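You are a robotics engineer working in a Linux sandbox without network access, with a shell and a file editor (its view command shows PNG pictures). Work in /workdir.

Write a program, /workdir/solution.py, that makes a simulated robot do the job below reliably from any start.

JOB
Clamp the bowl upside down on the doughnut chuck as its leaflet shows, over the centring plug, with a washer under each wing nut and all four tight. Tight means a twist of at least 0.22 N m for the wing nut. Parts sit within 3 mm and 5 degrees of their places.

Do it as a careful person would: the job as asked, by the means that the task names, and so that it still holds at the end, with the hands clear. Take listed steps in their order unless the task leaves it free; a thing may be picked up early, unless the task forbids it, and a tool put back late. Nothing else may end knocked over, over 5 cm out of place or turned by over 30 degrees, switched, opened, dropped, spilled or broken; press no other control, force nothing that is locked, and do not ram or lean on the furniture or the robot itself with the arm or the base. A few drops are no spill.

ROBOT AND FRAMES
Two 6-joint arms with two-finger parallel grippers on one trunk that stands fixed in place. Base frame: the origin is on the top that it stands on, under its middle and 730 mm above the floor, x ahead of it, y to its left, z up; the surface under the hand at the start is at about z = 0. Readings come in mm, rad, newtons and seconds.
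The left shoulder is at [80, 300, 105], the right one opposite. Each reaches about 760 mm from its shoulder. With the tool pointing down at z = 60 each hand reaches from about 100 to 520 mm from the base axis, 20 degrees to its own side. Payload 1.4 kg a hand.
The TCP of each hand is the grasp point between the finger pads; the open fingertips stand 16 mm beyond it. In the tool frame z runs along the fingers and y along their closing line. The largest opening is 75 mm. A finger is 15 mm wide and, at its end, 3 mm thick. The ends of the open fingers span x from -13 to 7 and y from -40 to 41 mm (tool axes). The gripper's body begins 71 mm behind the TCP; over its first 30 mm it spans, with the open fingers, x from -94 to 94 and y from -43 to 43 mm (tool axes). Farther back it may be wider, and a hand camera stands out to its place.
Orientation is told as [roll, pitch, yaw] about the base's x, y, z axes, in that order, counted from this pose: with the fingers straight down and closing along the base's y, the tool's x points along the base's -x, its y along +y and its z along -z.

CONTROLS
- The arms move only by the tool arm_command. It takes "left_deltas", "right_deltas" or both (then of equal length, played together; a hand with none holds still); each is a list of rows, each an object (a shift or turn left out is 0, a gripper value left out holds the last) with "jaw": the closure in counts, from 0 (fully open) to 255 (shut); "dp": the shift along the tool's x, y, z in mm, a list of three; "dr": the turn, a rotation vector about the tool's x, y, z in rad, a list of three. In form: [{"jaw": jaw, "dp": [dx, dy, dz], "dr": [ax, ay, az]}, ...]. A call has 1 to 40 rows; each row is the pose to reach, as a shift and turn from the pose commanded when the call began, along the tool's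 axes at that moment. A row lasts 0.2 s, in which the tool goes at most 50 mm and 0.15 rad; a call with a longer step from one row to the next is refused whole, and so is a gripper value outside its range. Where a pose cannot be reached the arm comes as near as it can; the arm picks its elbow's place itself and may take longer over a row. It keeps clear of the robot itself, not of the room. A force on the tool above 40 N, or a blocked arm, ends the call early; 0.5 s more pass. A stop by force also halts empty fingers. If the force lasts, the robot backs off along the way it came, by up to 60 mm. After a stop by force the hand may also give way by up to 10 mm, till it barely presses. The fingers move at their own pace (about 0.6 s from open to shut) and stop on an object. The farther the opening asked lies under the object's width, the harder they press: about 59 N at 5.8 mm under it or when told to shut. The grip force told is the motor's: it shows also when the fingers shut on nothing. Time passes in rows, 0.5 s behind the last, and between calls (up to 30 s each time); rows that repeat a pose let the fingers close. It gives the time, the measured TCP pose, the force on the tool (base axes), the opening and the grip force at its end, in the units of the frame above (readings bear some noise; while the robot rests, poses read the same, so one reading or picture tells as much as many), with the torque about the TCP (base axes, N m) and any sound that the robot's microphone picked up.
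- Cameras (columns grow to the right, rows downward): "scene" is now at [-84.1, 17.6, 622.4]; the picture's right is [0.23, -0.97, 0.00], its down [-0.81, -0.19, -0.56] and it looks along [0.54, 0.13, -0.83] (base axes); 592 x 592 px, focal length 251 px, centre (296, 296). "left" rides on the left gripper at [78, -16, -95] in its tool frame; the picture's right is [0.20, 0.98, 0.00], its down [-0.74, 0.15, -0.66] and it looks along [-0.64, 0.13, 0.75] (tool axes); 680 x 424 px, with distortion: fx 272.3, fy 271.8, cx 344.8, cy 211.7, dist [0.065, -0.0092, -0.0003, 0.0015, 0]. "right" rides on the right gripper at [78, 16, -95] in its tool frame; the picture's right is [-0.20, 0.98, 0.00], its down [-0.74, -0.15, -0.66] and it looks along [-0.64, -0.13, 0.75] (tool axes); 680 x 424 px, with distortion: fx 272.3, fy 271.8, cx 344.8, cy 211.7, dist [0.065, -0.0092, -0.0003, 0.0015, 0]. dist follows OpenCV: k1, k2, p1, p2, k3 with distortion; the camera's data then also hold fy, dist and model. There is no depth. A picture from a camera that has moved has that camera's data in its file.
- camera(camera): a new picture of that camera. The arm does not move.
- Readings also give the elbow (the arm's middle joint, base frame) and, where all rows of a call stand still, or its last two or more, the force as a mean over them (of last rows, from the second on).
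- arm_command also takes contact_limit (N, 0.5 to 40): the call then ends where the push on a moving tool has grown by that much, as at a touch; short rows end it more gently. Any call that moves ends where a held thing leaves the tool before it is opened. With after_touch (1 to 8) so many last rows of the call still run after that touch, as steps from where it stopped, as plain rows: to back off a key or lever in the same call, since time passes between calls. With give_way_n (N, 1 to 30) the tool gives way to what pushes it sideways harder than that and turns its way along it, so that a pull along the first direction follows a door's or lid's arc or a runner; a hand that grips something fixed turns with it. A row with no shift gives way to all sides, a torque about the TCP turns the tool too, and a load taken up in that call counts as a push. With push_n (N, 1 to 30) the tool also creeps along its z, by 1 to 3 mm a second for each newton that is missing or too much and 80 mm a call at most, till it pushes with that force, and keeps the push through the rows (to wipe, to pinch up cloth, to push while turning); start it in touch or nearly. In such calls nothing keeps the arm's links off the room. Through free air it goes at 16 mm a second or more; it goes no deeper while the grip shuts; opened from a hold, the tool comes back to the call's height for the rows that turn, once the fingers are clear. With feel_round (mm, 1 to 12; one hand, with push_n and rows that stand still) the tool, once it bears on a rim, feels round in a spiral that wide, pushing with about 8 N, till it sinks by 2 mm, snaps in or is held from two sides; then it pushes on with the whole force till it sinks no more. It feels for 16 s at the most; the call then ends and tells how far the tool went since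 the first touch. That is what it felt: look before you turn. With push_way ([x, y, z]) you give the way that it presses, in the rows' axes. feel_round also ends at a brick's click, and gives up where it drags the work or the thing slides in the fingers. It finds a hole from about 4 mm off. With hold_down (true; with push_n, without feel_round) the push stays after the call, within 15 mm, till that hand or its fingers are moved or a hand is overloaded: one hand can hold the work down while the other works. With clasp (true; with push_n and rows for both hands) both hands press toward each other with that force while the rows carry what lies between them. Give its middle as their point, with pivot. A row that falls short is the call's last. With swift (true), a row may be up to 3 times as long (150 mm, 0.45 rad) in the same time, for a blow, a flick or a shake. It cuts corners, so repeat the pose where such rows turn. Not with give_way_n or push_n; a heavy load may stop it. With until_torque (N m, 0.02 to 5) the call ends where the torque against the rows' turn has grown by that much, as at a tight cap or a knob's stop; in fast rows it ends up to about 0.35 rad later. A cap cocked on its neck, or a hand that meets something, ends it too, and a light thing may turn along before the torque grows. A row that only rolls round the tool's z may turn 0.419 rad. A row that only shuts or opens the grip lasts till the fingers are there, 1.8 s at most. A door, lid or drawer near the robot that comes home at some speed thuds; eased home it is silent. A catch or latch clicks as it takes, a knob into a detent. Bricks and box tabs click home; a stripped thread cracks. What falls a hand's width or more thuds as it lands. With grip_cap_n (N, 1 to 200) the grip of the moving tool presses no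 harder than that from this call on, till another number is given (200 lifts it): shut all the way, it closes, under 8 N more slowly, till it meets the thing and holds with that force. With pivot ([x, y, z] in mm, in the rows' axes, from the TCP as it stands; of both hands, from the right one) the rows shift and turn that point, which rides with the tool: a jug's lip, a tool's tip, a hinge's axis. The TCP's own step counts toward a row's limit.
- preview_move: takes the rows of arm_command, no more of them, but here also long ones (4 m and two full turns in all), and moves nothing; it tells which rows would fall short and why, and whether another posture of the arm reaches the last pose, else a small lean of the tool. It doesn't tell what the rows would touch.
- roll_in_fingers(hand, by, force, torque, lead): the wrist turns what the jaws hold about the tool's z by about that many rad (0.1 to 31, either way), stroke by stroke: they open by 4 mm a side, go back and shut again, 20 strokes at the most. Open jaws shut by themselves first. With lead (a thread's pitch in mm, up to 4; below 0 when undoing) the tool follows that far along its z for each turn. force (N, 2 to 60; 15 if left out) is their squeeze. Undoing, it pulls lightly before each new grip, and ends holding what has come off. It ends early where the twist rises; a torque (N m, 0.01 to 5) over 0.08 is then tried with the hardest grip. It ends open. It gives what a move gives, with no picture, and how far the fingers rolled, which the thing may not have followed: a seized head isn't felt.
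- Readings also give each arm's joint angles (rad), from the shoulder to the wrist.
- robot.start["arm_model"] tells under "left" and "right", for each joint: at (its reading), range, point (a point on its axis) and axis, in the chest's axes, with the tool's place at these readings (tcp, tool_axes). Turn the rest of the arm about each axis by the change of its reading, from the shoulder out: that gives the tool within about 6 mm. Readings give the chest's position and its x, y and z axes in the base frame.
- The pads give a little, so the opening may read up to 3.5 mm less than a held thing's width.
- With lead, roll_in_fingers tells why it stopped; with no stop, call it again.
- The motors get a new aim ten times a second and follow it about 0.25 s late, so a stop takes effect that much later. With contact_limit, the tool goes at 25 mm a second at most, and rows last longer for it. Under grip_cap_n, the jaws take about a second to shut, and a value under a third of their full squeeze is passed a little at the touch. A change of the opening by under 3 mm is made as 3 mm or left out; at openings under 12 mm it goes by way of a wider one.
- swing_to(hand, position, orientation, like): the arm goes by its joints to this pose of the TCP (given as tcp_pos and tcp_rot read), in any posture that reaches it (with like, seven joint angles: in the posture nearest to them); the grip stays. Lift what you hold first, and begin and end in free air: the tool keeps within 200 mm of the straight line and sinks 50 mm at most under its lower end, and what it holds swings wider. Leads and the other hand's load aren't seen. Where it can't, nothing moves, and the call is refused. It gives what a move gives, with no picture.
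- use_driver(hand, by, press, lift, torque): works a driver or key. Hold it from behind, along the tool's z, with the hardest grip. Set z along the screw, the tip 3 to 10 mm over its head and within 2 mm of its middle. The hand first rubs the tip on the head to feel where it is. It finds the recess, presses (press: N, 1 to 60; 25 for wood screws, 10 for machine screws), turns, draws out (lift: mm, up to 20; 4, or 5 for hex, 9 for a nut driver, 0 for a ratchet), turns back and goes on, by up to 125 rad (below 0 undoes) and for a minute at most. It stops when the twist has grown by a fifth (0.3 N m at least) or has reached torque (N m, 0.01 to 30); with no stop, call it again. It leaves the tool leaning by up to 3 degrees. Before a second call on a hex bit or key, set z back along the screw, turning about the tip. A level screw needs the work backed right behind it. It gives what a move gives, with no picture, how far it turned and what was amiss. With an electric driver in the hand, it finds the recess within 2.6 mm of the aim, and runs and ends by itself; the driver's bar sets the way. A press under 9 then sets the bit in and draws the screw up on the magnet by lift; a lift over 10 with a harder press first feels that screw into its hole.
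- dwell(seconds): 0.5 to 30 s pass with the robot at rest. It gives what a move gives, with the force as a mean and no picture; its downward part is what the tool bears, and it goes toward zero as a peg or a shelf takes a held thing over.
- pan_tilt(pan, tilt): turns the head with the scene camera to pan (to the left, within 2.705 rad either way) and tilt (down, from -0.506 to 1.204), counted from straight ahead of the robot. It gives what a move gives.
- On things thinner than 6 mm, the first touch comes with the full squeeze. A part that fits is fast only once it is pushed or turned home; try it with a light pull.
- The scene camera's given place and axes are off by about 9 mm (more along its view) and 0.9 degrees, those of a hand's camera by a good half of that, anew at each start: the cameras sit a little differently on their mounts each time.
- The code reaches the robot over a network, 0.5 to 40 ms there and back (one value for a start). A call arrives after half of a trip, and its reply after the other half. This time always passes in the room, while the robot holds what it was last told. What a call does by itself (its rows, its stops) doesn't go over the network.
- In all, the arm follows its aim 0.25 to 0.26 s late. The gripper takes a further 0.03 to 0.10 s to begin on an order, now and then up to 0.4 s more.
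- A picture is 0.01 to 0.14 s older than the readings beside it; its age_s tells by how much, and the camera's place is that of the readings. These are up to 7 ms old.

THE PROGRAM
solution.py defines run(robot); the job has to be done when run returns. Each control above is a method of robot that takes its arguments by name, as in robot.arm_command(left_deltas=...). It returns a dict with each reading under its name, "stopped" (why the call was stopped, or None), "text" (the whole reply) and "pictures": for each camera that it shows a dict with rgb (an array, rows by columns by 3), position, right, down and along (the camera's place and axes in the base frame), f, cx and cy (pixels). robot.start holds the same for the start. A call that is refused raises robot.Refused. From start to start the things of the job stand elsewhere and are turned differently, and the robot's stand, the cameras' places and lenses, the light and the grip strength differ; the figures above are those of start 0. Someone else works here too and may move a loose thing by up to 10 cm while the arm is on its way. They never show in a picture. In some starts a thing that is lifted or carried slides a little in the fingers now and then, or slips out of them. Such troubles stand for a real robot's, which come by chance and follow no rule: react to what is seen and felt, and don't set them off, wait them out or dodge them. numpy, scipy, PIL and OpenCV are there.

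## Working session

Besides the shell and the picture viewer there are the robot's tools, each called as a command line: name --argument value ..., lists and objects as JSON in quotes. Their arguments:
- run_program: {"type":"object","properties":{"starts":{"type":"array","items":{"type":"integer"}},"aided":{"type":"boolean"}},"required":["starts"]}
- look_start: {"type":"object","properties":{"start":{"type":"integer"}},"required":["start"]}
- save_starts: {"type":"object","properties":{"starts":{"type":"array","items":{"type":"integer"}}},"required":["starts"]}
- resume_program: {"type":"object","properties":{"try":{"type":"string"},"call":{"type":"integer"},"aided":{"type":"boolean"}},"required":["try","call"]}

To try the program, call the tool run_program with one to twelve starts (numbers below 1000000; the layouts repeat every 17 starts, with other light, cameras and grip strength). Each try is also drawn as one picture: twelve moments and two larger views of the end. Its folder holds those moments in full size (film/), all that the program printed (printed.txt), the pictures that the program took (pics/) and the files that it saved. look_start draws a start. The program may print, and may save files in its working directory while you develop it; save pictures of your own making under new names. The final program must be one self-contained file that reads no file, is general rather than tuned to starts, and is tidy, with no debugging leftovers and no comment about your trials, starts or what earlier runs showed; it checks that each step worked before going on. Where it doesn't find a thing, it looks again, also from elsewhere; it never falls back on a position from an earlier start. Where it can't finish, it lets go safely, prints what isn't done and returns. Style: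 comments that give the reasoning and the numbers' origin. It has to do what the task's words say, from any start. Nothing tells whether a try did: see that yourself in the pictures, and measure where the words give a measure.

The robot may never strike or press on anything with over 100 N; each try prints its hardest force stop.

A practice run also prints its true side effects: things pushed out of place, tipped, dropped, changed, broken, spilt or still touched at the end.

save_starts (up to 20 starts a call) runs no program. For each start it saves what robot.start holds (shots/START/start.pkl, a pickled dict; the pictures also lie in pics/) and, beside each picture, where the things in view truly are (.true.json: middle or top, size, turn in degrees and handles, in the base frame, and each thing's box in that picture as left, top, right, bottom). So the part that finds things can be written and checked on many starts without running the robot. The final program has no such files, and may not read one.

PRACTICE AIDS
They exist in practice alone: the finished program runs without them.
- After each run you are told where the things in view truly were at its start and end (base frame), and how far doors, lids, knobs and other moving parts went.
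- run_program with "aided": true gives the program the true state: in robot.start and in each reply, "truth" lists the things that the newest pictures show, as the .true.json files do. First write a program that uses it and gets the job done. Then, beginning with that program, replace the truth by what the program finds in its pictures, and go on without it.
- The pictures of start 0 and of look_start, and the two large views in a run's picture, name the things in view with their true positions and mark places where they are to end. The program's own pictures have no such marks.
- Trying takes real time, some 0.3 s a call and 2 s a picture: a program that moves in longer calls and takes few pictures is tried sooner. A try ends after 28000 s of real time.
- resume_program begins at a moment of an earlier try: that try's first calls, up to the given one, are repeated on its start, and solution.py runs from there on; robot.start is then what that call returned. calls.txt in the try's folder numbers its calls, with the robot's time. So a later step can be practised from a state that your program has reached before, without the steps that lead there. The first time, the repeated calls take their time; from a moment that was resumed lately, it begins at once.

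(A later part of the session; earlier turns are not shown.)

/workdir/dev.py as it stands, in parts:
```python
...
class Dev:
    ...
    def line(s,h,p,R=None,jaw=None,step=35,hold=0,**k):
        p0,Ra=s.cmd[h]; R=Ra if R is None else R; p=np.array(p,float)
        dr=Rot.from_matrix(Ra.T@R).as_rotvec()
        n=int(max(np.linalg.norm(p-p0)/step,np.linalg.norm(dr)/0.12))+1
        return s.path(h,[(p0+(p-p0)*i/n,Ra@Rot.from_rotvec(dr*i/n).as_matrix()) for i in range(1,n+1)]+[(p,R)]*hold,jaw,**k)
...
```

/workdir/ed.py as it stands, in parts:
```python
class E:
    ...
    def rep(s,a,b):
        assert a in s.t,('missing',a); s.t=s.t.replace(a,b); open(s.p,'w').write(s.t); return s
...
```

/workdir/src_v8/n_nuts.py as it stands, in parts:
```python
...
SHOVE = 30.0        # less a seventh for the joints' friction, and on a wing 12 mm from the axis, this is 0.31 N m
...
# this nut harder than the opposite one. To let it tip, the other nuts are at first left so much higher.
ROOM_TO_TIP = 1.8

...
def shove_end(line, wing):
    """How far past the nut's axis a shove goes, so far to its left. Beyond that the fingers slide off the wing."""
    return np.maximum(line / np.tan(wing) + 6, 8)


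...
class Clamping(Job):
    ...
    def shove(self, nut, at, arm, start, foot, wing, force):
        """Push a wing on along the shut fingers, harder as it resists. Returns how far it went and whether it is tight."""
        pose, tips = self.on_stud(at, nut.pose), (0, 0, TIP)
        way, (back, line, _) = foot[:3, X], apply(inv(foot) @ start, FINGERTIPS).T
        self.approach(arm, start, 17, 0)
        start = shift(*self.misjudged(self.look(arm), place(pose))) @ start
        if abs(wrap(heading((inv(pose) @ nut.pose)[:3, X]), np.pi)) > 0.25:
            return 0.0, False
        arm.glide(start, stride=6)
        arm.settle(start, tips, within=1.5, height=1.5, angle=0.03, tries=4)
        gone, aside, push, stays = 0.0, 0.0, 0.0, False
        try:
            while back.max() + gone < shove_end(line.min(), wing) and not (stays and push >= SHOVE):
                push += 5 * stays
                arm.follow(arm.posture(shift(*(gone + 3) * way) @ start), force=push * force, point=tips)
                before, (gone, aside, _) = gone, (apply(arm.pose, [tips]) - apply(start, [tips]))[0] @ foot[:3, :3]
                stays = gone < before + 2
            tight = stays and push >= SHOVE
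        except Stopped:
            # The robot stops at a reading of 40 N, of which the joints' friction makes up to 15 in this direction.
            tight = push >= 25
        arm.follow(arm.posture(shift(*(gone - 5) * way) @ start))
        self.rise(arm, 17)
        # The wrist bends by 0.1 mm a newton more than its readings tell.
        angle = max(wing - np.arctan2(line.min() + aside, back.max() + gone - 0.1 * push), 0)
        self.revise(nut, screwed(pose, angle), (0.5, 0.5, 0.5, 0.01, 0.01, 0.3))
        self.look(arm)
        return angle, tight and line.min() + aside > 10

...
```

View /workdir/runs/075_start68/film.png

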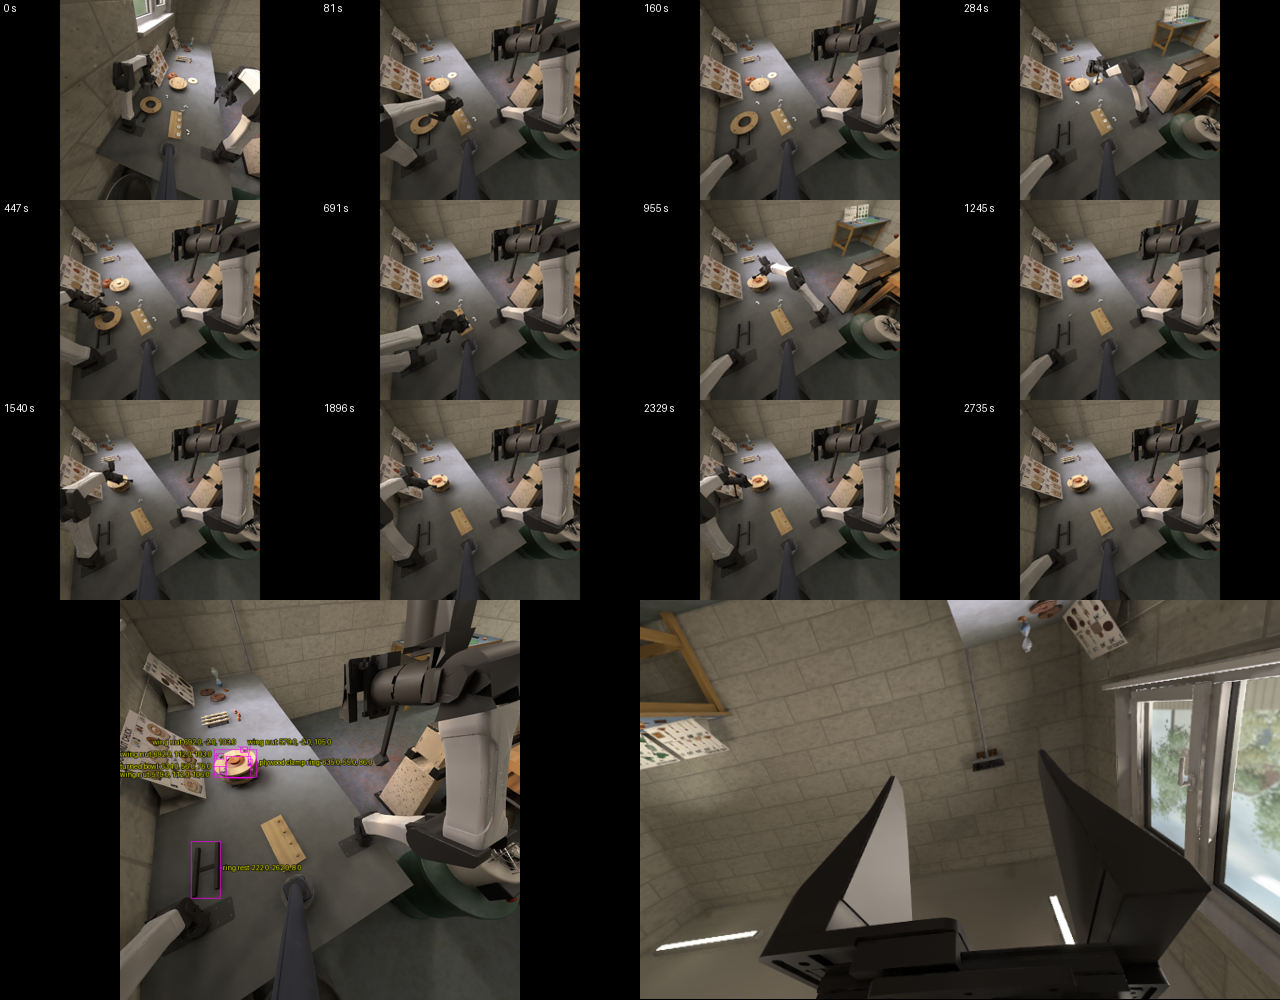

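```bash
cd /workdir; awk '$1>=1003 && $1<=1210' runs/075_start68/log.txt | grep -v "look\|settle" | cut -c1-130 | head -90
```

```text
1003 drive 3 10 True z 92.3 yaw -126 seen 1 None
1003 forced 3 True [np.float64(96.2), np.float64(97.3), np.float64(92.7), np.float64(92.3)]
1003 MARK forced robot 2272s
1006 reach left turn 7 lean 62.5
1007 shut 13.9 58.9 [569.38 109.5  109.47] lean 62
1008   turn 4 twist 0.15 0.24 z 94.2 [569.37 110.72 110.15] lean 63
1009   turn 8 twist 0.19 0.30 z 94.0 [568.99 111.86 109.9 ] lean 63
1010   turn 16 twist 0.17 0.39 z 94.1 [568.67 114.95 110.04] lean 63
1011   turn 20 twist 0.32 0.37 z 94.0 [569.62 118.97 109.95] lean 62
1012   turn 4 twist 0.32 0.45 z 93.7 [570.02 119.8  109.74] lean 62
1013   turn 4 twist 0.31 0.50 z 93.7 [570.42 120.5  109.72] lean 62
1014   turn 4 twist 0.28 0.43 z 93.5 [570.82 121.28 109.57] lean 62
1015   turn 4 twist 0.26 0.49 z 93.6 [571.23 121.82 109.67] lean 62
1016   turn 4 twist 0.29 0.52 z 93.6 [571.68 122.81 109.63] lean 62
1017   turn 4 twist 0.31 0.51 z 93.8 [572.36 123.55 109.83] lean 62
1018   turn 4 twist 0.31 0.65 z 93.8 [572.74 123.95 109.88] lean 62
1019   turn 4 twist 0.43 0.48 z 93.7 [573.27 124.62 109.81] lean 62
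1020   turn 4 twist 0.35 0.52 z 93.9 [573.77 124.98 109.98] lean 62
1021   turn 4 twist 0.35 0.57 z 94.0 [574.7  125.77 110.08] lean 62
1022   turn 4 twist 0.40 0.46 z 94.1 [575.44 126.34 110.21] lean 61
1023   turn 4 twist 0.42 0.52 z 93.8 [576.05 126.86 109.9 ] lean 61
1024   turn 4 twist 0.36 0.56 z 93.9 [576.66 127.02 109.99] lean 61
1025   turn 4 twist 0.35 0.42 z 93.9 [577.38 126.73 110.07] lean 61
1026   turn 1 twist 0.39 0.47 z 94.4 [577.68 127.3  110.55] lean 61
1026 stroke left 105 -> 105 z 95.9 twist 0.39 0.47 w 13.9
1028   turn -105 twist -0.09 -0.31 z 96.1 [569.41 110.8  112.  ] lean 63
1029 shut 37.3 58.4 [570.16 109.04 111.63] lean 63
1030   turn 4 twist 0.31 0.56 z 96.0 [570.51 111.01 111.8 ] lean 63
1031   turn 4 twist 0.31 0.64 z 96.0 [569.97 110.98 111.76] lean 63
1032   turn 4 twist 0.30 0.70 z 96.1 [569.16 111.67 111.94] lean 63
1033   turn 4 twist 0.36 0.67 z 96.4 [568.51 112.42 112.18] lean 63
1034   turn 4 twist -0.32 0.17 z 96.1 [561.2  118.41 112.23] lean 62
1035   turn 8 twist -0.32 -0.04 z 96.1 [556.29 124.04 112.47] lean 60
1035 SETBACK the fingers have slipped off the wing nut
1043 reach left turn 7 lean 56.0
1044 shut 13.5 58.6 [570.22 119.2  111.69] lean 56
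1045   turn 4 twist 0.21 0.40 z 94.8 [570.76 120.78 112.11] lean 56
1046   turn 4 twist 0.28 0.49 z 94.8 [571.04 121.41 112.17] lean 56
1047   turn 4 twist 0.31 0.51 z 94.9 [571.74 122.54 112.28] lean 55
1048   turn 4 twist 0.30 0.49 z 94.8 [572.13 123.18 112.18] lean 55
1049   turn 4 twist 0.28 0.46 z 94.9 [572.72 123.75 112.26] lean 55
1050   turn 4 twist 0.31 0.49 z 94.9 [573.12 123.88 112.28] lean 55
1051   turn 4 twist 0.28 0.44 z 95.0 [573.95 124.8  112.38] lean 55
1052   turn 4 twist 0.38 0.41 z 94.9 [574.63 125.18 112.35] lean 55
1053   turn 4 twist 0.28 0.43 z 95.2 [574.92 124.91 112.69] lean 55
1054   turn 4 twist 0.30 0.46 z 95.0 [575.73 125.4  112.43] lean 55
1055   turn 4 twist 0.41 0.71 z 95.1 [576.5  126.4  112.49] lean 55
1056   turn 1 twist 0.37 0.48 z 95.1 [576.51 125.49 112.6 ] lean 55
1056 stroke left 45 -> 45 z 96.2 twist 0.37 0.48 w 13.2
1059   turn -105 twist -0.12 -0.21 z 95.0 [569.19 110.64 112.32] lean 56
1060 shut 37.3 59.2 [570.6  108.88 112.88] lean 56
1061   turn 4 twist 0.29 0.48 z 95.9 [570.59 110.52 113.06] lean 57
1062   turn 4 twist 0.35 0.60 z 96.1 [570.29 110.94 113.24] lean 57
1063   turn 4 twist 0.36 0.63 z 95.8 [570.03 111.75 113.01] lean 56
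1064   turn 4 twist 0.34 0.61 z 95.6 [569.84 112.38 112.83] lean 56
1065   turn 4 twist 0.42 0.62 z 96.0 [569.13 112.97 113.25] lean 56
1066   turn 4 twist 0.32 0.64 z 95.9 [568.67 113.16 113.14] lean 56
1067   turn 4 twist 0.35 0.53 z 96.1 [568.67 114.27 113.36] lean 56
1068   turn 4 twist 0.24 0.34 z 96.5 [569.84 115.15 113.66] lean 57
1069   turn 4 twist -0.03 0.12 z 96.5 [570.87 115.97 113.73] lean 56
1070   > ['stopped in row 2 (left hand): the held thing left the tool; the commanded pose is now the measured one'] [0.367, 0.44, 
1070   turn 8 twist -0.22 -0.00 z 94.3 [566.05 120.56 111.74] lean 55
1071   turn 16 twist 0.31 0.30 z 95.0 [561.06 124.05 112.57] lean 54
1071 SETBACK the fingers have slipped off the wing nut
1085 reach left turn 7 lean 46.0
1086 shut 13.2 58.8 [573.68 119.54 115.02] lean 46
1087   turn 4 twist 0.32 0.47 z 95.7 [574.49 120.77 114.68] lean 46
1088   turn 4 twist 0.28 0.50 z 96.0 [574.89 121.33 114.97] lean 46
1089   turn 4 twist 0.29 0.44 z 96.4 [574.99 121.92 115.36] lean 46
1090   turn 3 twist 0.17 0.35 z 96.4 [575.28 121.93 115.37] lean 45
1090 stroke left 15 -> 15 z 96.3 twist 0.17 0.35 w 13.2
1093 drive 0 15 False z 96.3 yaw -39 seen 1 None
1097 reach left turn 7 lean 77.5
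1098 shut 14.2 59.0 [569.87  -4.78 106.08] lean 77
1099   turn 4 twist 0.08 0.62 z 94.0 [569.8   -4.42 106.5 ] lean 77
1100   turn 8 twist 0.14 0.29 z 93.9 [569.24  -3.29 106.34] lean 77
1101   turn 3 twist 0.07 0.39 z 94.2 [568.48  -3.44 106.63] lean 77
1101 stroke left 15 -> 15 z 98.0 twist 0.07 0.39 w 14.2
1103   turn 0 twist 0.01 0.30 z 94.5 [567.93  -3.18 106.94] lean 77
1104 shut 14.2 58.8 [568.41  -3.24 106.06] lean 77
1105   turn 4 twist 0.10 0.24 z 94.1 [568.9   -1.08 106.58] lean 77
1106   turn 8 twist 0.12 0.18 z 93.8 [568.72  -0.26 106.3 ] lean 77
1107   turn 16 twist 0.11 0.07 z 93.8 [568.74   2.52 106.17] lean 77
1108   turn 20 twist 0.09 0.23 z 93.6 [570.29   6.73 106.  ] lean 77
1109   turn 20 twist 0.16 0.30 z 92.7 [573.11  10.25 105.18] lean 77
1110   turn 20 twist 0.13 0.16 z 92.8 [576.45  12.58 105.3 ] lean 77
1111   turn 2 twist 0.15 0.15 z 92.9 [576.78  12.85 105.47] lean 77
1111 stroke left 90 -> 90 z 97.7 twist 0.15 0.15 w 14.2
1114 drive 1 105 False z 97.1 yaw 114 seen 1 None
1120 reach left turn 7 lean 50.5
```

```bash
cd /workdir; awk '$1>=1321 && $1<=1381' runs/075_start68/log.txt | grep -v "look\|settle" | cut -c1-150 | head -60
```

```text
1321 drive 0 3 True z 95.6 yaw 131 seen 1 None
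1328   push [ 0. -0. -0.] read [-8.9  4.3 -0.4] exerted [-0.2 -0.1 -0.   0.1] tip [695.5  21.6 104.8] [682.99  28.64 112.55] lean 62
1329   push [ 4.7 -1.8 -1.4] read [-11.6   7.2  -2.3] exerted [ 1.5 -0.4 -0.6 -0. ] tip [700.6  17.8 102. ] [687.94  24.9  109.52] lean 63
1330   push [ 4.7 -1.8 -1.4] read [-9.3  4.6 -0.2] exerted [ 1.  -0.2 -0.5 -0.1] tip [706.6  16.  102.3] [693.96  23.08 109.72] lean 63
1331   push [ 4.7 -1.8 -1.4] read [-0.6  0.2  0.7] exerted [ 0.9 -0.5 -0.5 -0.1] tip [711.3  15.3 100.8] [698.6   22.26 108.32] lean 62
1332   push [ 4.7 -1.8 -1.4] read [-17.9   9.2   0.9] exerted [ 4.2 -2.2 -1.4  0. ] tip [711.5  14.9  99.9] [699.02  21.81 107.74] lean 61
1333   push [ 9.4 -3.6 -2.9] read [-20.7   9.4   2.4] exerted [10.6 -4.9 -3.2  0.1] tip [712.1  15.1 100.3] [699.61  21.97 108.23] lean 61
1334   push 0 read [ 8.5 -3.5 -1.6] exerted [-0.5 -0.4  0.6  0. ] tip [705.9  17.4  97.2] [693.38  24.28 105.12] lean 61
1336 shove 2 9 False yaw -149 -> -147 seen 1 None
1336 drive 2 9 False z 92.8 yaw -147 seen 1 None
1341   push [ 0. -0. -0.] read [-7.4  2.9  0. ] exerted [ 1.4 -0.6 -1.1  0. ] tip [696.5  19.9 104.8] [684.36  27.54 112.49] lean 62
1342   push [ 0. -0. -0.] read [-10.3   5.5  -1.8] exerted [-0.6  0.4  0.1 -0. ] tip [699.5  19.3 103.5] [687.3   26.94 111.15] lean 62
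1343   push [ 0. -0. -0.] read [-6.6  3.  -0.9] exerted [-0.7  0.5 -0.1 -0.1] tip [701.7  17.9 104.1] [689.53  25.52 111.74] lean 62
1344   push [ 0. -0. -0.] read [-10.9   5.5  -1.4] exerted [-0.9  0.5 -0.  -0.1] tip [704.2  16.7 103.5] [692.03  24.34 111.11] lean 62
1345   push [ 0. -0. -0.] read [-7.   4.  -0.6] exerted [-0.4  0.3 -0.1 -0. ] tip [706.   15.7 103.1] [693.81  23.28 110.81] lean 62
1346   push [ 0. -0. -0.] read [-7.5  4.5 -0.9] exerted [-0.5  0.2  0.1 -0.1] tip [706.9  15.9 100.3] [694.78  23.48 108.15] lean 61
1347   push [ 4.7 -1.9 -1.4] read [-15.2   7.1   0. ] exerted [ 4.3 -2.1 -1.6  0. ] tip [711.1  14.5 100.1] [698.9   22.05 107.84] lean 62
1348   push [ 4.7 -1.9 -1.4] read [-16.7  10.8   0.3] exerted [ 2.5 -1.6 -0.4  0. ] tip [711.6  14.5 100. ] [699.46  22.04 107.84] lean 61
1349   push [ 9.4 -3.8 -2.9] read [-21.1  10.1   2.5] exerted [ 8.2 -3.8 -2.2 -0. ] tip [711.8  14.1  99.9] [699.72  21.63 107.8 ] lean 61
1350   push 0 read [13.1 -6.1  0.3] exerted [-1.1  0.1  1.1 -0. ] tip [706.1  16.7  97.3] [694.    24.28 105.13] lean 61
1352 shove 2 14 False yaw -147 -> -161 seen 0 None
1352 drive 2 14 False z 92.7 yaw -161 seen 0 None
1360   push [ 0. -0. -0.] read [-11.2   5.1  -1.1] exerted [ 1.2 -0.7 -0.7  0. ] tip [699.7  22.4 101.1] [688.47  31.27 108.88] lean 61
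1361   push [ 0. -0. -0.] read [-8.   3.6 -0.9] exerted [ 1.8 -0.9 -0.9  0.1] tip [702.6  20.1 104.9] [691.21  28.96 112.51] lean 62
1362   push [ 0. -0. -0.] read [-11.1   5.2  -1.2] exerted [ 0.8 -0.4 -0.6 -0. ] tip [704.5  18.6 103. ] [693.19  27.46 110.75] lean 62
1363   push [ 0. -0. -0.] read [-8.9  4.  -1.2] exerted [ 1.7 -1.1 -1.1  0.1] tip [707.2  17.6 103.5] [695.9   26.47 111.21] lean 62
1364   push [ 0. -0. -0.] read [-12.5   5.5  -1.5] exerted [ 2.  -1.4 -1.1  0.1] tip [708.8  16.3 103. ] [697.52  25.08 110.84] lean 61
1365   push [ 0. -0. -0.] read [-9.   4.7  0. ] exerted [ 1.1 -1.  -0.5  0.1] tip [710.8  16.3 102.5] [699.45  25.09 110.21] lean 62
1366   push [ 4.7 -2.2 -1.5] read [-6.7  2.7  1.3] exerted [ 5.  -2.7 -1.9 -0. ] tip [712.4  15.1 102.1] [701.07  23.88 109.84] lean 62
1367   push [ 4.7 -2.2 -1.5] read [-2.8  1.3  0.9] exerted [ 6.3 -3.6 -2.4  0.1] tip [713.2  15.5 102.1] [701.96  24.21 109.93] lean 61
1368   push [ 9.3 -4.3 -3. ] read [-16.4   8.2   1.8] exerted [ 9.3 -5.1 -2.8  0.1] tip [714.4  15.1 101.6] [703.07  23.84 109.37] lean 62
1369   push 0 read [ 5.6 -2.  -0.8] exerted [-0.9 -0.2  1.  -0. ] tip [709.   17.7  97.5] [697.73  26.49 105.31] lean 61
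1371 shove 2 12 False yaw -148 -> -146 seen 1 None
1371 drive 2 12 False z 92.7 yaw -146 seen 1 None
1371 forced 2 False [np.float64(95.6), np.float64(95.1), np.float64(92.7), np.float64(92.5)]
1371 MARK forced robot 2717s
1374 reach left turn 0 lean 70.0
1375 shut 37.6 58.9 [684.19 121.87 106.28] lean 70
1376   turn 4 twist 0.57 0.48 z 92.3 [684.57 123.3  106.68] lean 69
1377   turn 4 twist 0.62 0.74 z 92.7 [684.5  124.51 107.12] lean 69
1377 stroke left 15 -> 8 z 92.5 twist 0.62 0.74 w 37.3
1381 drive 3 3 True z 93.0 yaw -134 seen 1 None
1381 forced 3 False [np.float64(95.5), np.float64(95.1), np.float64(92.6), np.float64(93.0)]
1381 MARK forced robot 2730s
1381 MARK next 12 after tightening the wing nuts robot 2730s cpu 73s
```

```bash
cd /workdir; python3 - <<'EOF'
from ed import E
e=E('src/n_nuts.py')
e.rep("ROOM_TO_TIP = 1.8","ROOM_TO_TIP = 1.3")
e.rep("while back.max() + gone < shove_end(line.min(), wing) and not (stays and push >= SHOVE):","while push < SHOVE if stays else back.max() + gone < shove_end(line.min(), wing):")
EOF
cat src/b_shapes.py src/c_space.py; sed -n 1,100p src/e_parts.py
```

```text
# ---------------------------------------------------------------- shapes

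def loft(sections):
    """Corners and triangles of a skin over polygons that run anticlockwise; the last joins the first."""
    count, sides = np.shape(sections)[:2]
    here, onward = np.arange(sides), (np.arange(sides) + 1) % sides
    faces = []
    for k in range(count):
        low, high = k * sides, (k + 1) % count * sides
        faces += [np.c_[low + here, low + onward, high + onward], np.c_[low + here, high + onward, high + here]]
    return np.reshape(sections, (-1, 3)), np.vstack(faces)


def capped(sections):
    sections = np.array(sections, float)
    bottom, top = [0.999 * end.mean(0) + 0.001 * end for end in sections[[0, -1]]]
    return loft([bottom, *sections, top])


def lathe(profile, sides, at=(0, 0, 0)):
    """A body of revolution; profile is a closed loop of (radius, height)."""
    angle = np.arange(sides) * 2 * np.pi / sides
    grow = 1 + (np.pi / sides) ** 2 / 3  # makes the polygon as wide as the circle on average
    circle = grow * np.c_[np.cos(angle), np.sin(angle), 0 * angle]
    return loft([max(r, 0.01) * circle + z * UP + at for r, z in profile])


def rod(radius, bottom, top, sides, at=(0, 0, 0)):
    return lathe([(0, bottom), (radius, bottom), (radius, top), (0, top)], sides, at)


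def hull(points):
    points = np.array(points, float)
    wrapped = ConvexHull(points)
    faces = wrapped.simplices.copy()
    a, b, c = points[faces].swapaxes(0, 1)
    inward = (np.cross(b - a, c - a) * wrapped.equations[:, :3]).sum(1) < 0
    faces[inward] = faces[inward, ::-1]
    return points, faces


def brick(low, high):
    return hull(list(itertools.product(*zip(low, high))))


class Shape:
    """A triangle mesh that tells which edges a camera sees of it, and what it hides."""

    def __init__(self, *parts, crease=0.7, glossy=False):
        self.glossy = glossy
        starts = np.cumsum([0] + [len(corners) for corners, _ in parts])
        self.corners = np.vstack([corners for corners, _ in parts])
        faces = np.vstack([faces + start for (_, faces), start in zip(parts, starts)])
        self.triangles = self.corners[faces]
        a, b, c = self.triangles.swapaxes(0, 1)
        self.normals = unit(np.cross(b - a, c - a))
        # Each edge occurs twice, once in each of its two triangles.
        edges = np.sort(faces[:, [0, 1, 1, 2, 2, 0]].reshape(-1, 2), axis=1)
        order = np.lexsort(edges.T)
        self.edges, self.sides = edges[order[::2]], (order // 3).reshape(-1, 2)
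        self.sharp = self.normals[self.sides].prod(axis=1).sum(axis=1) < crease
        self.middle = (self.corners.min(0) + self.corners.max(0)) / 2
        self.radius = np.linalg.norm(self.corners - self.middle, axis=1).max()

    def facing(self, eye):
        return ((eye - self.triangles[:, 0]) * self.normals).sum(1) > 0

    def visible_edges(self, eye, up):
        """The ends of the silhouette's edges and of the creases in front, their apparent length, their weight."""
        facing = self.facing(eye)
        front = facing[self.sides]
        rim = front[:, 0] != front[:, 1]
        shown = rim | (self.sharp & front[:, 0])
        a, b = unit(self.corners[self.edges[shown]] - eye).swapaxes(0, 1)
        length = np.linalg.norm(a - b, axis=1)
        # A crease often does not show. Nor does the far edge of a strip only a few pixels wide.
        rays = unit(self.triangles[self.sides[shown]] - eye)
        breadth = (np.abs(np.linalg.det(rays)) * front[shown]).max(1) / (length + 1e-9)
        weight = np.where(rim[shown], 1.0, 0.6)
        if self.glossy:
            # Bare metal is bright where it mirrors the ceiling, and looks like the bench where it mirrors that.
            sight = unit(self.middle - eye)
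            mirrored = sight @ up - 2 * (self.normals @ sight) * (self.normals @ up)
            bright = (facing * np.clip((mirrored - 0.25) / 0.4, 0, 1))[self.sides[shown]]
            weight = np.maximum(0.2 * weight, np.abs(bright[:, 0] - bright[:, 1]))
        broad = np.clip(breadth / (0.007 if self.glossy else 0.018), 0.3, 1) ** 2
        return self.edges[shown], length, weight * np.where(self.sharp[shown], broad, 1)

    def outline(self, eye, up, count):
        """About count points on the visible edges: place, direction and weight."""
        edges, length, weight = self.visible_edges(eye, up)
        a, b = self.corners[edges].swapaxes(0, 1)
        ends = np.cumsum(length)
        spots = (np.arange(count) + 0.5) * ends[-1] / count
        k = np.searchsorted(ends, spots)
        points = b[k] + (a[k] - b[k]) * ((ends[k] - spots) / length[k])[:, None]
        seen = ~self.hides(eye, points)
        return points[seen], unit(b - a)[k[seen]], weight[k[seen]]

    def hides(self, eye, points):
        """Which points lie more than 1.5 mm behind this shape, seen from eye."""
        rays = points - eye
        hidden = np.zeros(len(points), bool)
        near = np.flatnonzero(np.linalg.norm(np.cross(unit(rays), self.middle - eye), axis=1) < self.radius)
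        if near.size:
            front = self.facing(eye)
            a, b, c = (self.triangles[front] - eye).swapaxes(0, 1)
            inside = np.logical_and.reduce([rays[near] @ np.cross(u, v).T < 0 for u, v in ((a, b), (b, c), (c, a))])
            i, j = np.nonzero(inside)
            i, normals = near[i], self.normals[front][j]
            share = (normals * a[j]).sum(1) / (normals * rays[i]).sum(1)
            hidden[i[(1 - share) * np.linalg.norm(rays[i], axis=1) > 1.5]] = True
        return hidden


# ---------------------------------------------------------------- room to move

def crate(low, high, T=np.eye(4), bore=None):
    """An obstacle: the box between two corners in the frame T or, given a bore, the upright tube in that box."""
    low, high = np.array(low, float), np.array(high, float)
    return inv(T @ shift(*(low + high) / 2)), (high - low) / 2, bore


def drum(radius, bottom, top, T=np.eye(4), bore=0.0):
    return crate((-radius, -radius, bottom), (radius, radius, top), T, bore)


def distance_to(obstacles, points):
    """Distance from each point to the nearest obstacle, negative inside."""
    nearest = np.full(points.shape[:-1], 1e3, np.float32)
    points = np.moveaxis(points, -1, 0).astype(np.float32)
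    for to_local, half, bore in obstacles:
        x, y, z = np.tensordot(to_local[:3, :3].astype(np.float32), points, 1)
        x, y, z = x + float(to_local[0, 3]), y + float(to_local[1, 3]), z + float(to_local[2, 3])
        if bore is None:
            out = [np.abs(x) - float(half[0]), np.abs(y) - float(half[1])]
        else:
            radius = np.sqrt(x * x + y * y)
            out = [np.maximum(radius - float(half[0]), (bore or -1e3) - radius)]
        out.append(np.abs(z) - float(half[2]))
        inside = np.minimum(np.maximum.reduce(out), 0)
        np.minimum(nearest, np.sqrt(sum(np.maximum(o, 0) ** 2 for o in out)) + inside, out=nearest)
    return nearest


def beads(start, end, radius):
    """Overlapping balls [x, y, z, radius] along a line."""
    count = int(np.linalg.norm(np.subtract(end, start)) / max(1.2 * radius, 3.5)) + 2
    return np.c_[np.linspace(start, end, count), np.full(count, radius)]


# The hand as the cameras show it, in the tool's frame. A finger is a wedge: its straight edge
# faces the camera, its sloping edge runs back to the gripper's body, and it thickens on the way.
TIP = 16.3
FINGER_EDGE = 5.0
FINGER_SLOPE = [(-62, -94), (-46, -88), (-41, -66), (-31, -51), (-13, -33), (TIP, -5)]
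FINGER_THICKNESS = [(-55, 26), (-51, 21), (0, 6), (TIP, 3)]
CAMERA_PLACE = {"left": (78, -16, -95), "right": (78, 16, -95)}


def finger_balls():
    rows = []
    for z in (TIP - 1.6, 11, 6, 0, -8, -18, -30, -43, -56):
        r = np.interp(z, *np.transpose(FINGER_THICKNESS)) / 2
        rows.append(beads((FINGER_EDGE - r, r, z), (np.interp(z, *np.transpose(FINGER_SLOPE)) + r, r, z), r))
    return np.vstack(rows)


FINGER_BALLS = finger_balls()
LINK_BALLS = {1: beads((0, 0, 140), (0, 0, 264), 48), 2: beads((-60, 0, 20), (-60, 0, 245), 42),
              3: np.vstack([beads((0, 0, 37), (0, 0, 74), 42), beads((-60, 0, 30), (-75, 0, 74), 36), [(-40, 0, 74, 36)]])}


@functools.cache
def hand_balls(side):
    """With the fingers shut; their balls come first."""
    camera = np.add(CAMERA_PLACE[side], (6, 0, -7))
    body = [beads((x, -33, -74), (x, 33, -74), 15) for x in (-80, -56, -32, -8)]
    return np.vstack([FINGER_BALLS, FINGER_BALLS * [1, -1, 1, 1], *body, beads((-44, 0, -105), (-44, 0, -140), 33),
                      beads((0, 0, -110), camera, 13), [[*camera, 20]]])


def arm_balls(side, F, opening, load=None):
    """Centres and radii of the balls that fill an arm, its hand and what it holds."""
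    tool = hand_balls(side) if load is None else np.vstack([hand_balls(side), load])
    groups = {**LINK_BALLS, 6: tool}
    centres = [apply(F[..., link, :, :], balls[:, :3]) for link, balls in groups.items()]
    apart = np.multiply.outer(opening, np.repeat([0.5, -0.5], len(FINGER_BALLS)))
    centres[-1][..., :apart.shape[-1], :] += apart[..., None] * F[..., 6, None, :3, Y]
    return np.concatenate(centres, axis=-2), np.concatenate([balls[:, 3] for balls in groups.values()])


PARKED = np.array([0, -0.6, 1.3, 1.3, 0, 0])  # upright over its own foot, an idle arm hides least and blocks nothing
# The controller keeps a coarse hand off both arms' base plates and upper arms. These balls ride with a
# finger; they and the measures below were fitted to where preview_move falls short, and hold within 5 mm.
GUARDS = np.array([(1, 1, 4, 8), (-29, -8, -34, 26), (1, 9, -36, 11), (-6, 14, -66, 16), (-65, -9, -70, 39)], float)


def own_clearance(side, q, opening):
    F = frames(side, q)
    balls = np.vstack([GUARDS, GUARDS * [1, -1, 1, 1], (-46, 0, -131, 32), (81, 1.1 * CAMERA_PLACE[side][Y], -113, 17)])
    apart = np.multiply.outer(opening, np.repeat([0.5, -0.5, 0], [len(GUARDS), len(GUARDS), 2]))
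    centres = apply(F[..., 6, :, :], balls[:, :3]) + apart[..., None] * F[..., 6, None, :3, Y]
    # With the wrist over the first joint's axis, the controller could swing that joint either way.
    room = (inv(F[..., 0, :, :]) @ F[..., 4, :, :])[..., X, 3] - 35
    for name, shoulder in SHOULDER.items():
        link = F[..., 1, :, :] if name == side else frames(name, PARKED)[1]
        plate, upper = centres - place(shoulder) - (2, 0, -63), apply(inv(link), centres)
        plate[..., Y] -= np.clip(plate[..., Y], -71, 71)
        upper[..., Z] -= np.clip(upper[..., Z], 0, UPPER_ARM)
        nearest = np.minimum(np.linalg.norm(plate, axis=-1) - 42, np.linalg.norm(upper, axis=-1) - 48)
        room = np.minimum(room, (nearest - balls[:, 3]).min(axis=-1))
    return room


def connect(start, goal, free, rng):
    """Corners of a way through joint space: direct if it is free, else by two random trees."""
    def reach(a, b):
        way = np.linspace(a, b, int(np.abs(b - a).max() / 0.04) + 2)
        ok = free(way)
        return way[-1] if ok.all() else way[max(np.argmin(ok) - 2, 0)]

    def linked(a, b):
        return np.allclose(reach(a, b), b)

    if linked(start, goal):
        return [start, goal]
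    trees = [[[start]], [[goal]]]
    for attempt in range(400):
        # Drawing the upper arm back lifts the hand, so the samples lean that way.
        target = start + rng.random() * (goal - start) + rng.normal(0, 0.15 + attempt / 300, 6) - [0, 0.25, 0.1, 0, 0, 0]
        target = np.clip(target, LOWEST + 0.1, HIGHEST - 0.1)
        ends = []
        for tree in (trees if attempt % 2 else trees[::-1]):
            branch = min(tree, key=lambda b: np.linalg.norm(b[-1] - target))
            ends.append(reach(branch[-1], target))
            tree.append(branch + [ends[-1]])
            target = ends[-1]
        if np.allclose(*ends):
            corners, way = trees[0][-1] + trees[1][-1][-2::-1], [start]
            at = 0
            while at < len(corners) - 1:
                at = next((k for k in range(len(corners) - 1, at + 1, -1) if linked(corners[at], corners[k])), at + 1)
                way.append(corners[at])
            return way
    raise Setback("no free way for the arm")


# ---------------------------------------------------------------- the things of the job

FLAT = (0.3, 0.004)  # spread of height and tilt for what lies flat on the top


class Kind:
    """What a thing looks like and how much room it takes, in its own frame (z up from its foot)."""

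    def __init__(self, name, shape, solids=(), turns=0, rests=(np.eye(4),), give=FLAT, tint=None):
        self.name, self.shape, self.solids = name, shape, solids
        self.turns = turns  # how often it looks the same in a full turn; 0 for a round thing
        self.rests = rests  # the poses in which it is found ...
        self.give = give    # ... and their spread in height and tilt
        self.tint = tint    # weights of L, a and b, and the least that it differs from the bench by them
        self.small = shape.radius < 30

    def spread(self, across, turn):
        """Of a pose at rest whose place and heading are known that well."""
        return np.array([across, across, self.give[0], self.give[1], self.give[1], turn if self.turns else 1e-3])

    def headings(self, step):
        """Turns about the upright that give each look once, so many rad apart."""
        return rot(Z, np.arange(0, 2 * np.pi / self.turns - 1e-6, step) if self.turns else np.zeros(1))


WOOD, METAL = ((0, 0, 1), 12), ((0, -1, 0), -8)  # yellower than the bench; hardly redder
# All measures were taken from pictures of the hand cameras.
CHUCK_TOP, STUD_TOP, RING_SEAT, RING_THICKNESS, WASHER_THICKNESS = 48.0, 104.5, 80.0, 12.0, 2.0
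STUDS = [(80 * np.cos(a), 80 * np.sin(a), 0) for a in np.arange(45, 360, 90) * DEG]  # in order round the chuck
PEGS = [(x, -24, 0) for x in (-84, -28, 28, 84)]
PEG_SHOULDER = 18.0
WING = [(7.6, 1.5), (12, 3.1), (16.8, 8.1), (18.4, 11.5), (19.4, 15.1), (17.9, 18.6), (14.1, 19.6), (10, 16.6), (6.4, 10)]
WING_TIP = 15.0  # height of the nut's widest place
PITCH = 1.25     # M8


CHUCK = Kind("chuck",
             Shape(rod(94.8, 30.3, CHUCK_TOP, 48), rod(4.6, CHUCK_TOP, 58.3, 12),
                   *[lathe([(0, CHUCK_TOP), (3.8, CHUCK_TOP), (3.8, STUD_TOP - 0.7), (3.1, STUD_TOP), (0, STUD_TOP)], 12, at)
                     for at in STUDS]),
             [drum(95, 0, CHUCK_TOP)] + [drum(4, 0, STUD_TOP, T=shift(*at)) for at in STUDS], turns=4, tint=WOOD)
PLUG = Kind("plug", Shape(lathe([(0, 0), (54.3, 0), (54.3, 3.5), (51.4, 8.5), (15.8, 6.5), (15.8, 23), (0, 23)], 36), crease=0.9),
            [drum(53.5, 0, 8), drum(15.5, 0, 25)], tint=((1, 0, 1), 15))
BOWL = Kind("bowl", Shape(lathe([(0, 0), (61.5, 0), (60.5, 10), (57.5, 20), (52.2, 29), (44.5, 37), (32.5, 43), (22.6, 44),
                                 (24.5, 56), (0, 56)], 36)),
            [drum(61.5, 0, 18), drum(56, 0, 29), drum(48, 0, 37), drum(38, 0, 43), drum(24.5, 0, 56)],
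            tint=((0, 1, 0), 12))
# The ring's holes and its cork lining count only as lines on its top.
RING = Kind("ring", Shape(lathe([(47, 0), (95, 0), (95, 12), (47, 12)], 48), lathe([(44.4, 4), (47, 4), (47, 12), (44, 12)], 32),
                          *[rod(4.5, 11, 12.02, 12, at) for at in STUDS]),
            [drum(95, 0, RING_THICKNESS, bore=44.5)], turns=4, rests=[shift(z=8)], give=(7, 0.09), tint=WOOD)
WASHER = Kind("washer", Shape(lathe([(4.5, 0), (12, 0), (12, 2), (4.5, 2)], 24)), [drum(12, 0, 2)], tint=METAL)
NUT = Kind("wing nut", Shape(lathe([(4.5, 0), (8, 0), (6.4, 10.2), (4.5, 10.2)], 16),
                             *[capped([[(way * x, way * y, z) for x, z in WING] for y in (1.3, -1.3)]) for way in (1, -1)], glossy=True),
           [drum(8, 0, 10), crate((-19.3, -1.3, 4), (19.3, 1.3, 19.5))], turns=2,
           rests=[shift(z=z) @ rot(X, tilt * DEG) @ shift(z=-10)  # lying, leaning on an edge, standing
                  for z, tilt in ((6.3, 96), (6.3, -96), (13, 122), (13, -122), (10, 0))],
           give=(3, 0.2), tint=METAL)
BOARD = Kind("peg board", Shape(brick((-110, -46, 0), (110, 46, 7)),
                                *[lathe([(0, 7), (5.3, 7), (5.3, 18), (3, 18), (3, 22), (0, 22)], 12, at) for at in PEGS]),
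             [crate((-110, -46, 0), (110, 46, 7))] + [drum(5.3, 0, 22, T=shift(*at)) for at in PEGS], turns=1, tint=WOOD)
REST = Kind("ring rest", Shape(brick((-85, -41, 0), (85, -29, 15)), brick((-85, 29, 0), (85, 41, 15)), brick((-6, -29, 0), (6, 29, 4))),
            [crate((-85, -41, 0), (85, 41, 16))], turns=2, tint=((-1, 0, 0), 3))
# The leaflet leans back from its lower edge, its print toward -y; every other panel gives the lines between them.
SHEET = shift(0, -96, 0) @ rot(X, 61 * DEG)
PRINT = [brick((-210, 0, -1), (210, 303, 0))] + [brick((x, y, 0), (x + 100, y + 132, 0.1))
                                                 for x, y in ((-200, 10), (-100, 142), (0, 10), (100, 142))]
LEAFLET = Kind("leaflet", Shape(*[(apply(SHEET, corners), faces) for corners, faces in PRINT]),
               [crate((-210, 0, -110), (210, 303, 0), SHEET)], turns=1)
# Sections of a finger: z, near and far edge along x, and the thickness at each.
FINGER = [(-62, 5.3, -65, 27, 8), (-51, 5.3, -54.3, 24.4, 7), (-10.8, 5.3, -28.6, 7.4, 4), (16.8, 5.3, -7.4, 2.4, 2.4)]


def finger_pair(width, grow=0.0, sections=FINGER):
    inner = width / 2 + 0.7 - grow
    one = np.array([[(far - grow, inner, z + grow), (near + grow, inner, z + grow), (near + grow, inner + a + 2 * grow, z + grow),
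                     (far - grow, inner + b + 2 * grow, z + grow)] for z, near, far, a, b in sections])
    return capped(one), capped(one[:, ::-1] * [1, -1, 1])


def fingers(width):
    return Kind("fingers", Shape(*finger_pair(width), crease=-1), turns=1)


PALM = brick((-94, -66, -100), (6, 66, -48))


def hand_shape(width):
    """All of the hand that stands in its camera's way, with half a millimetre for blur."""
    return Shape(*finger_pair(width, 0.5), PALM)


def pinch(leans, depth):
    """Tool poses that close along y on the origin, with the fingers' lowest corner so deep below it."""
    leans = np.asarray(leans) * DEG
    along = np.clip(leans / 0.5, -1, 1) * FINGER_EDGE  # the point of the fingers' end that lies under the origin
    lowest = (FINGER_EDGE - np.abs(along)) * np.abs(np.sin(leans))
    return shift(z=lowest - depth) @ pointing(0, leans) @ shift(-along, 0, -TIP)
```

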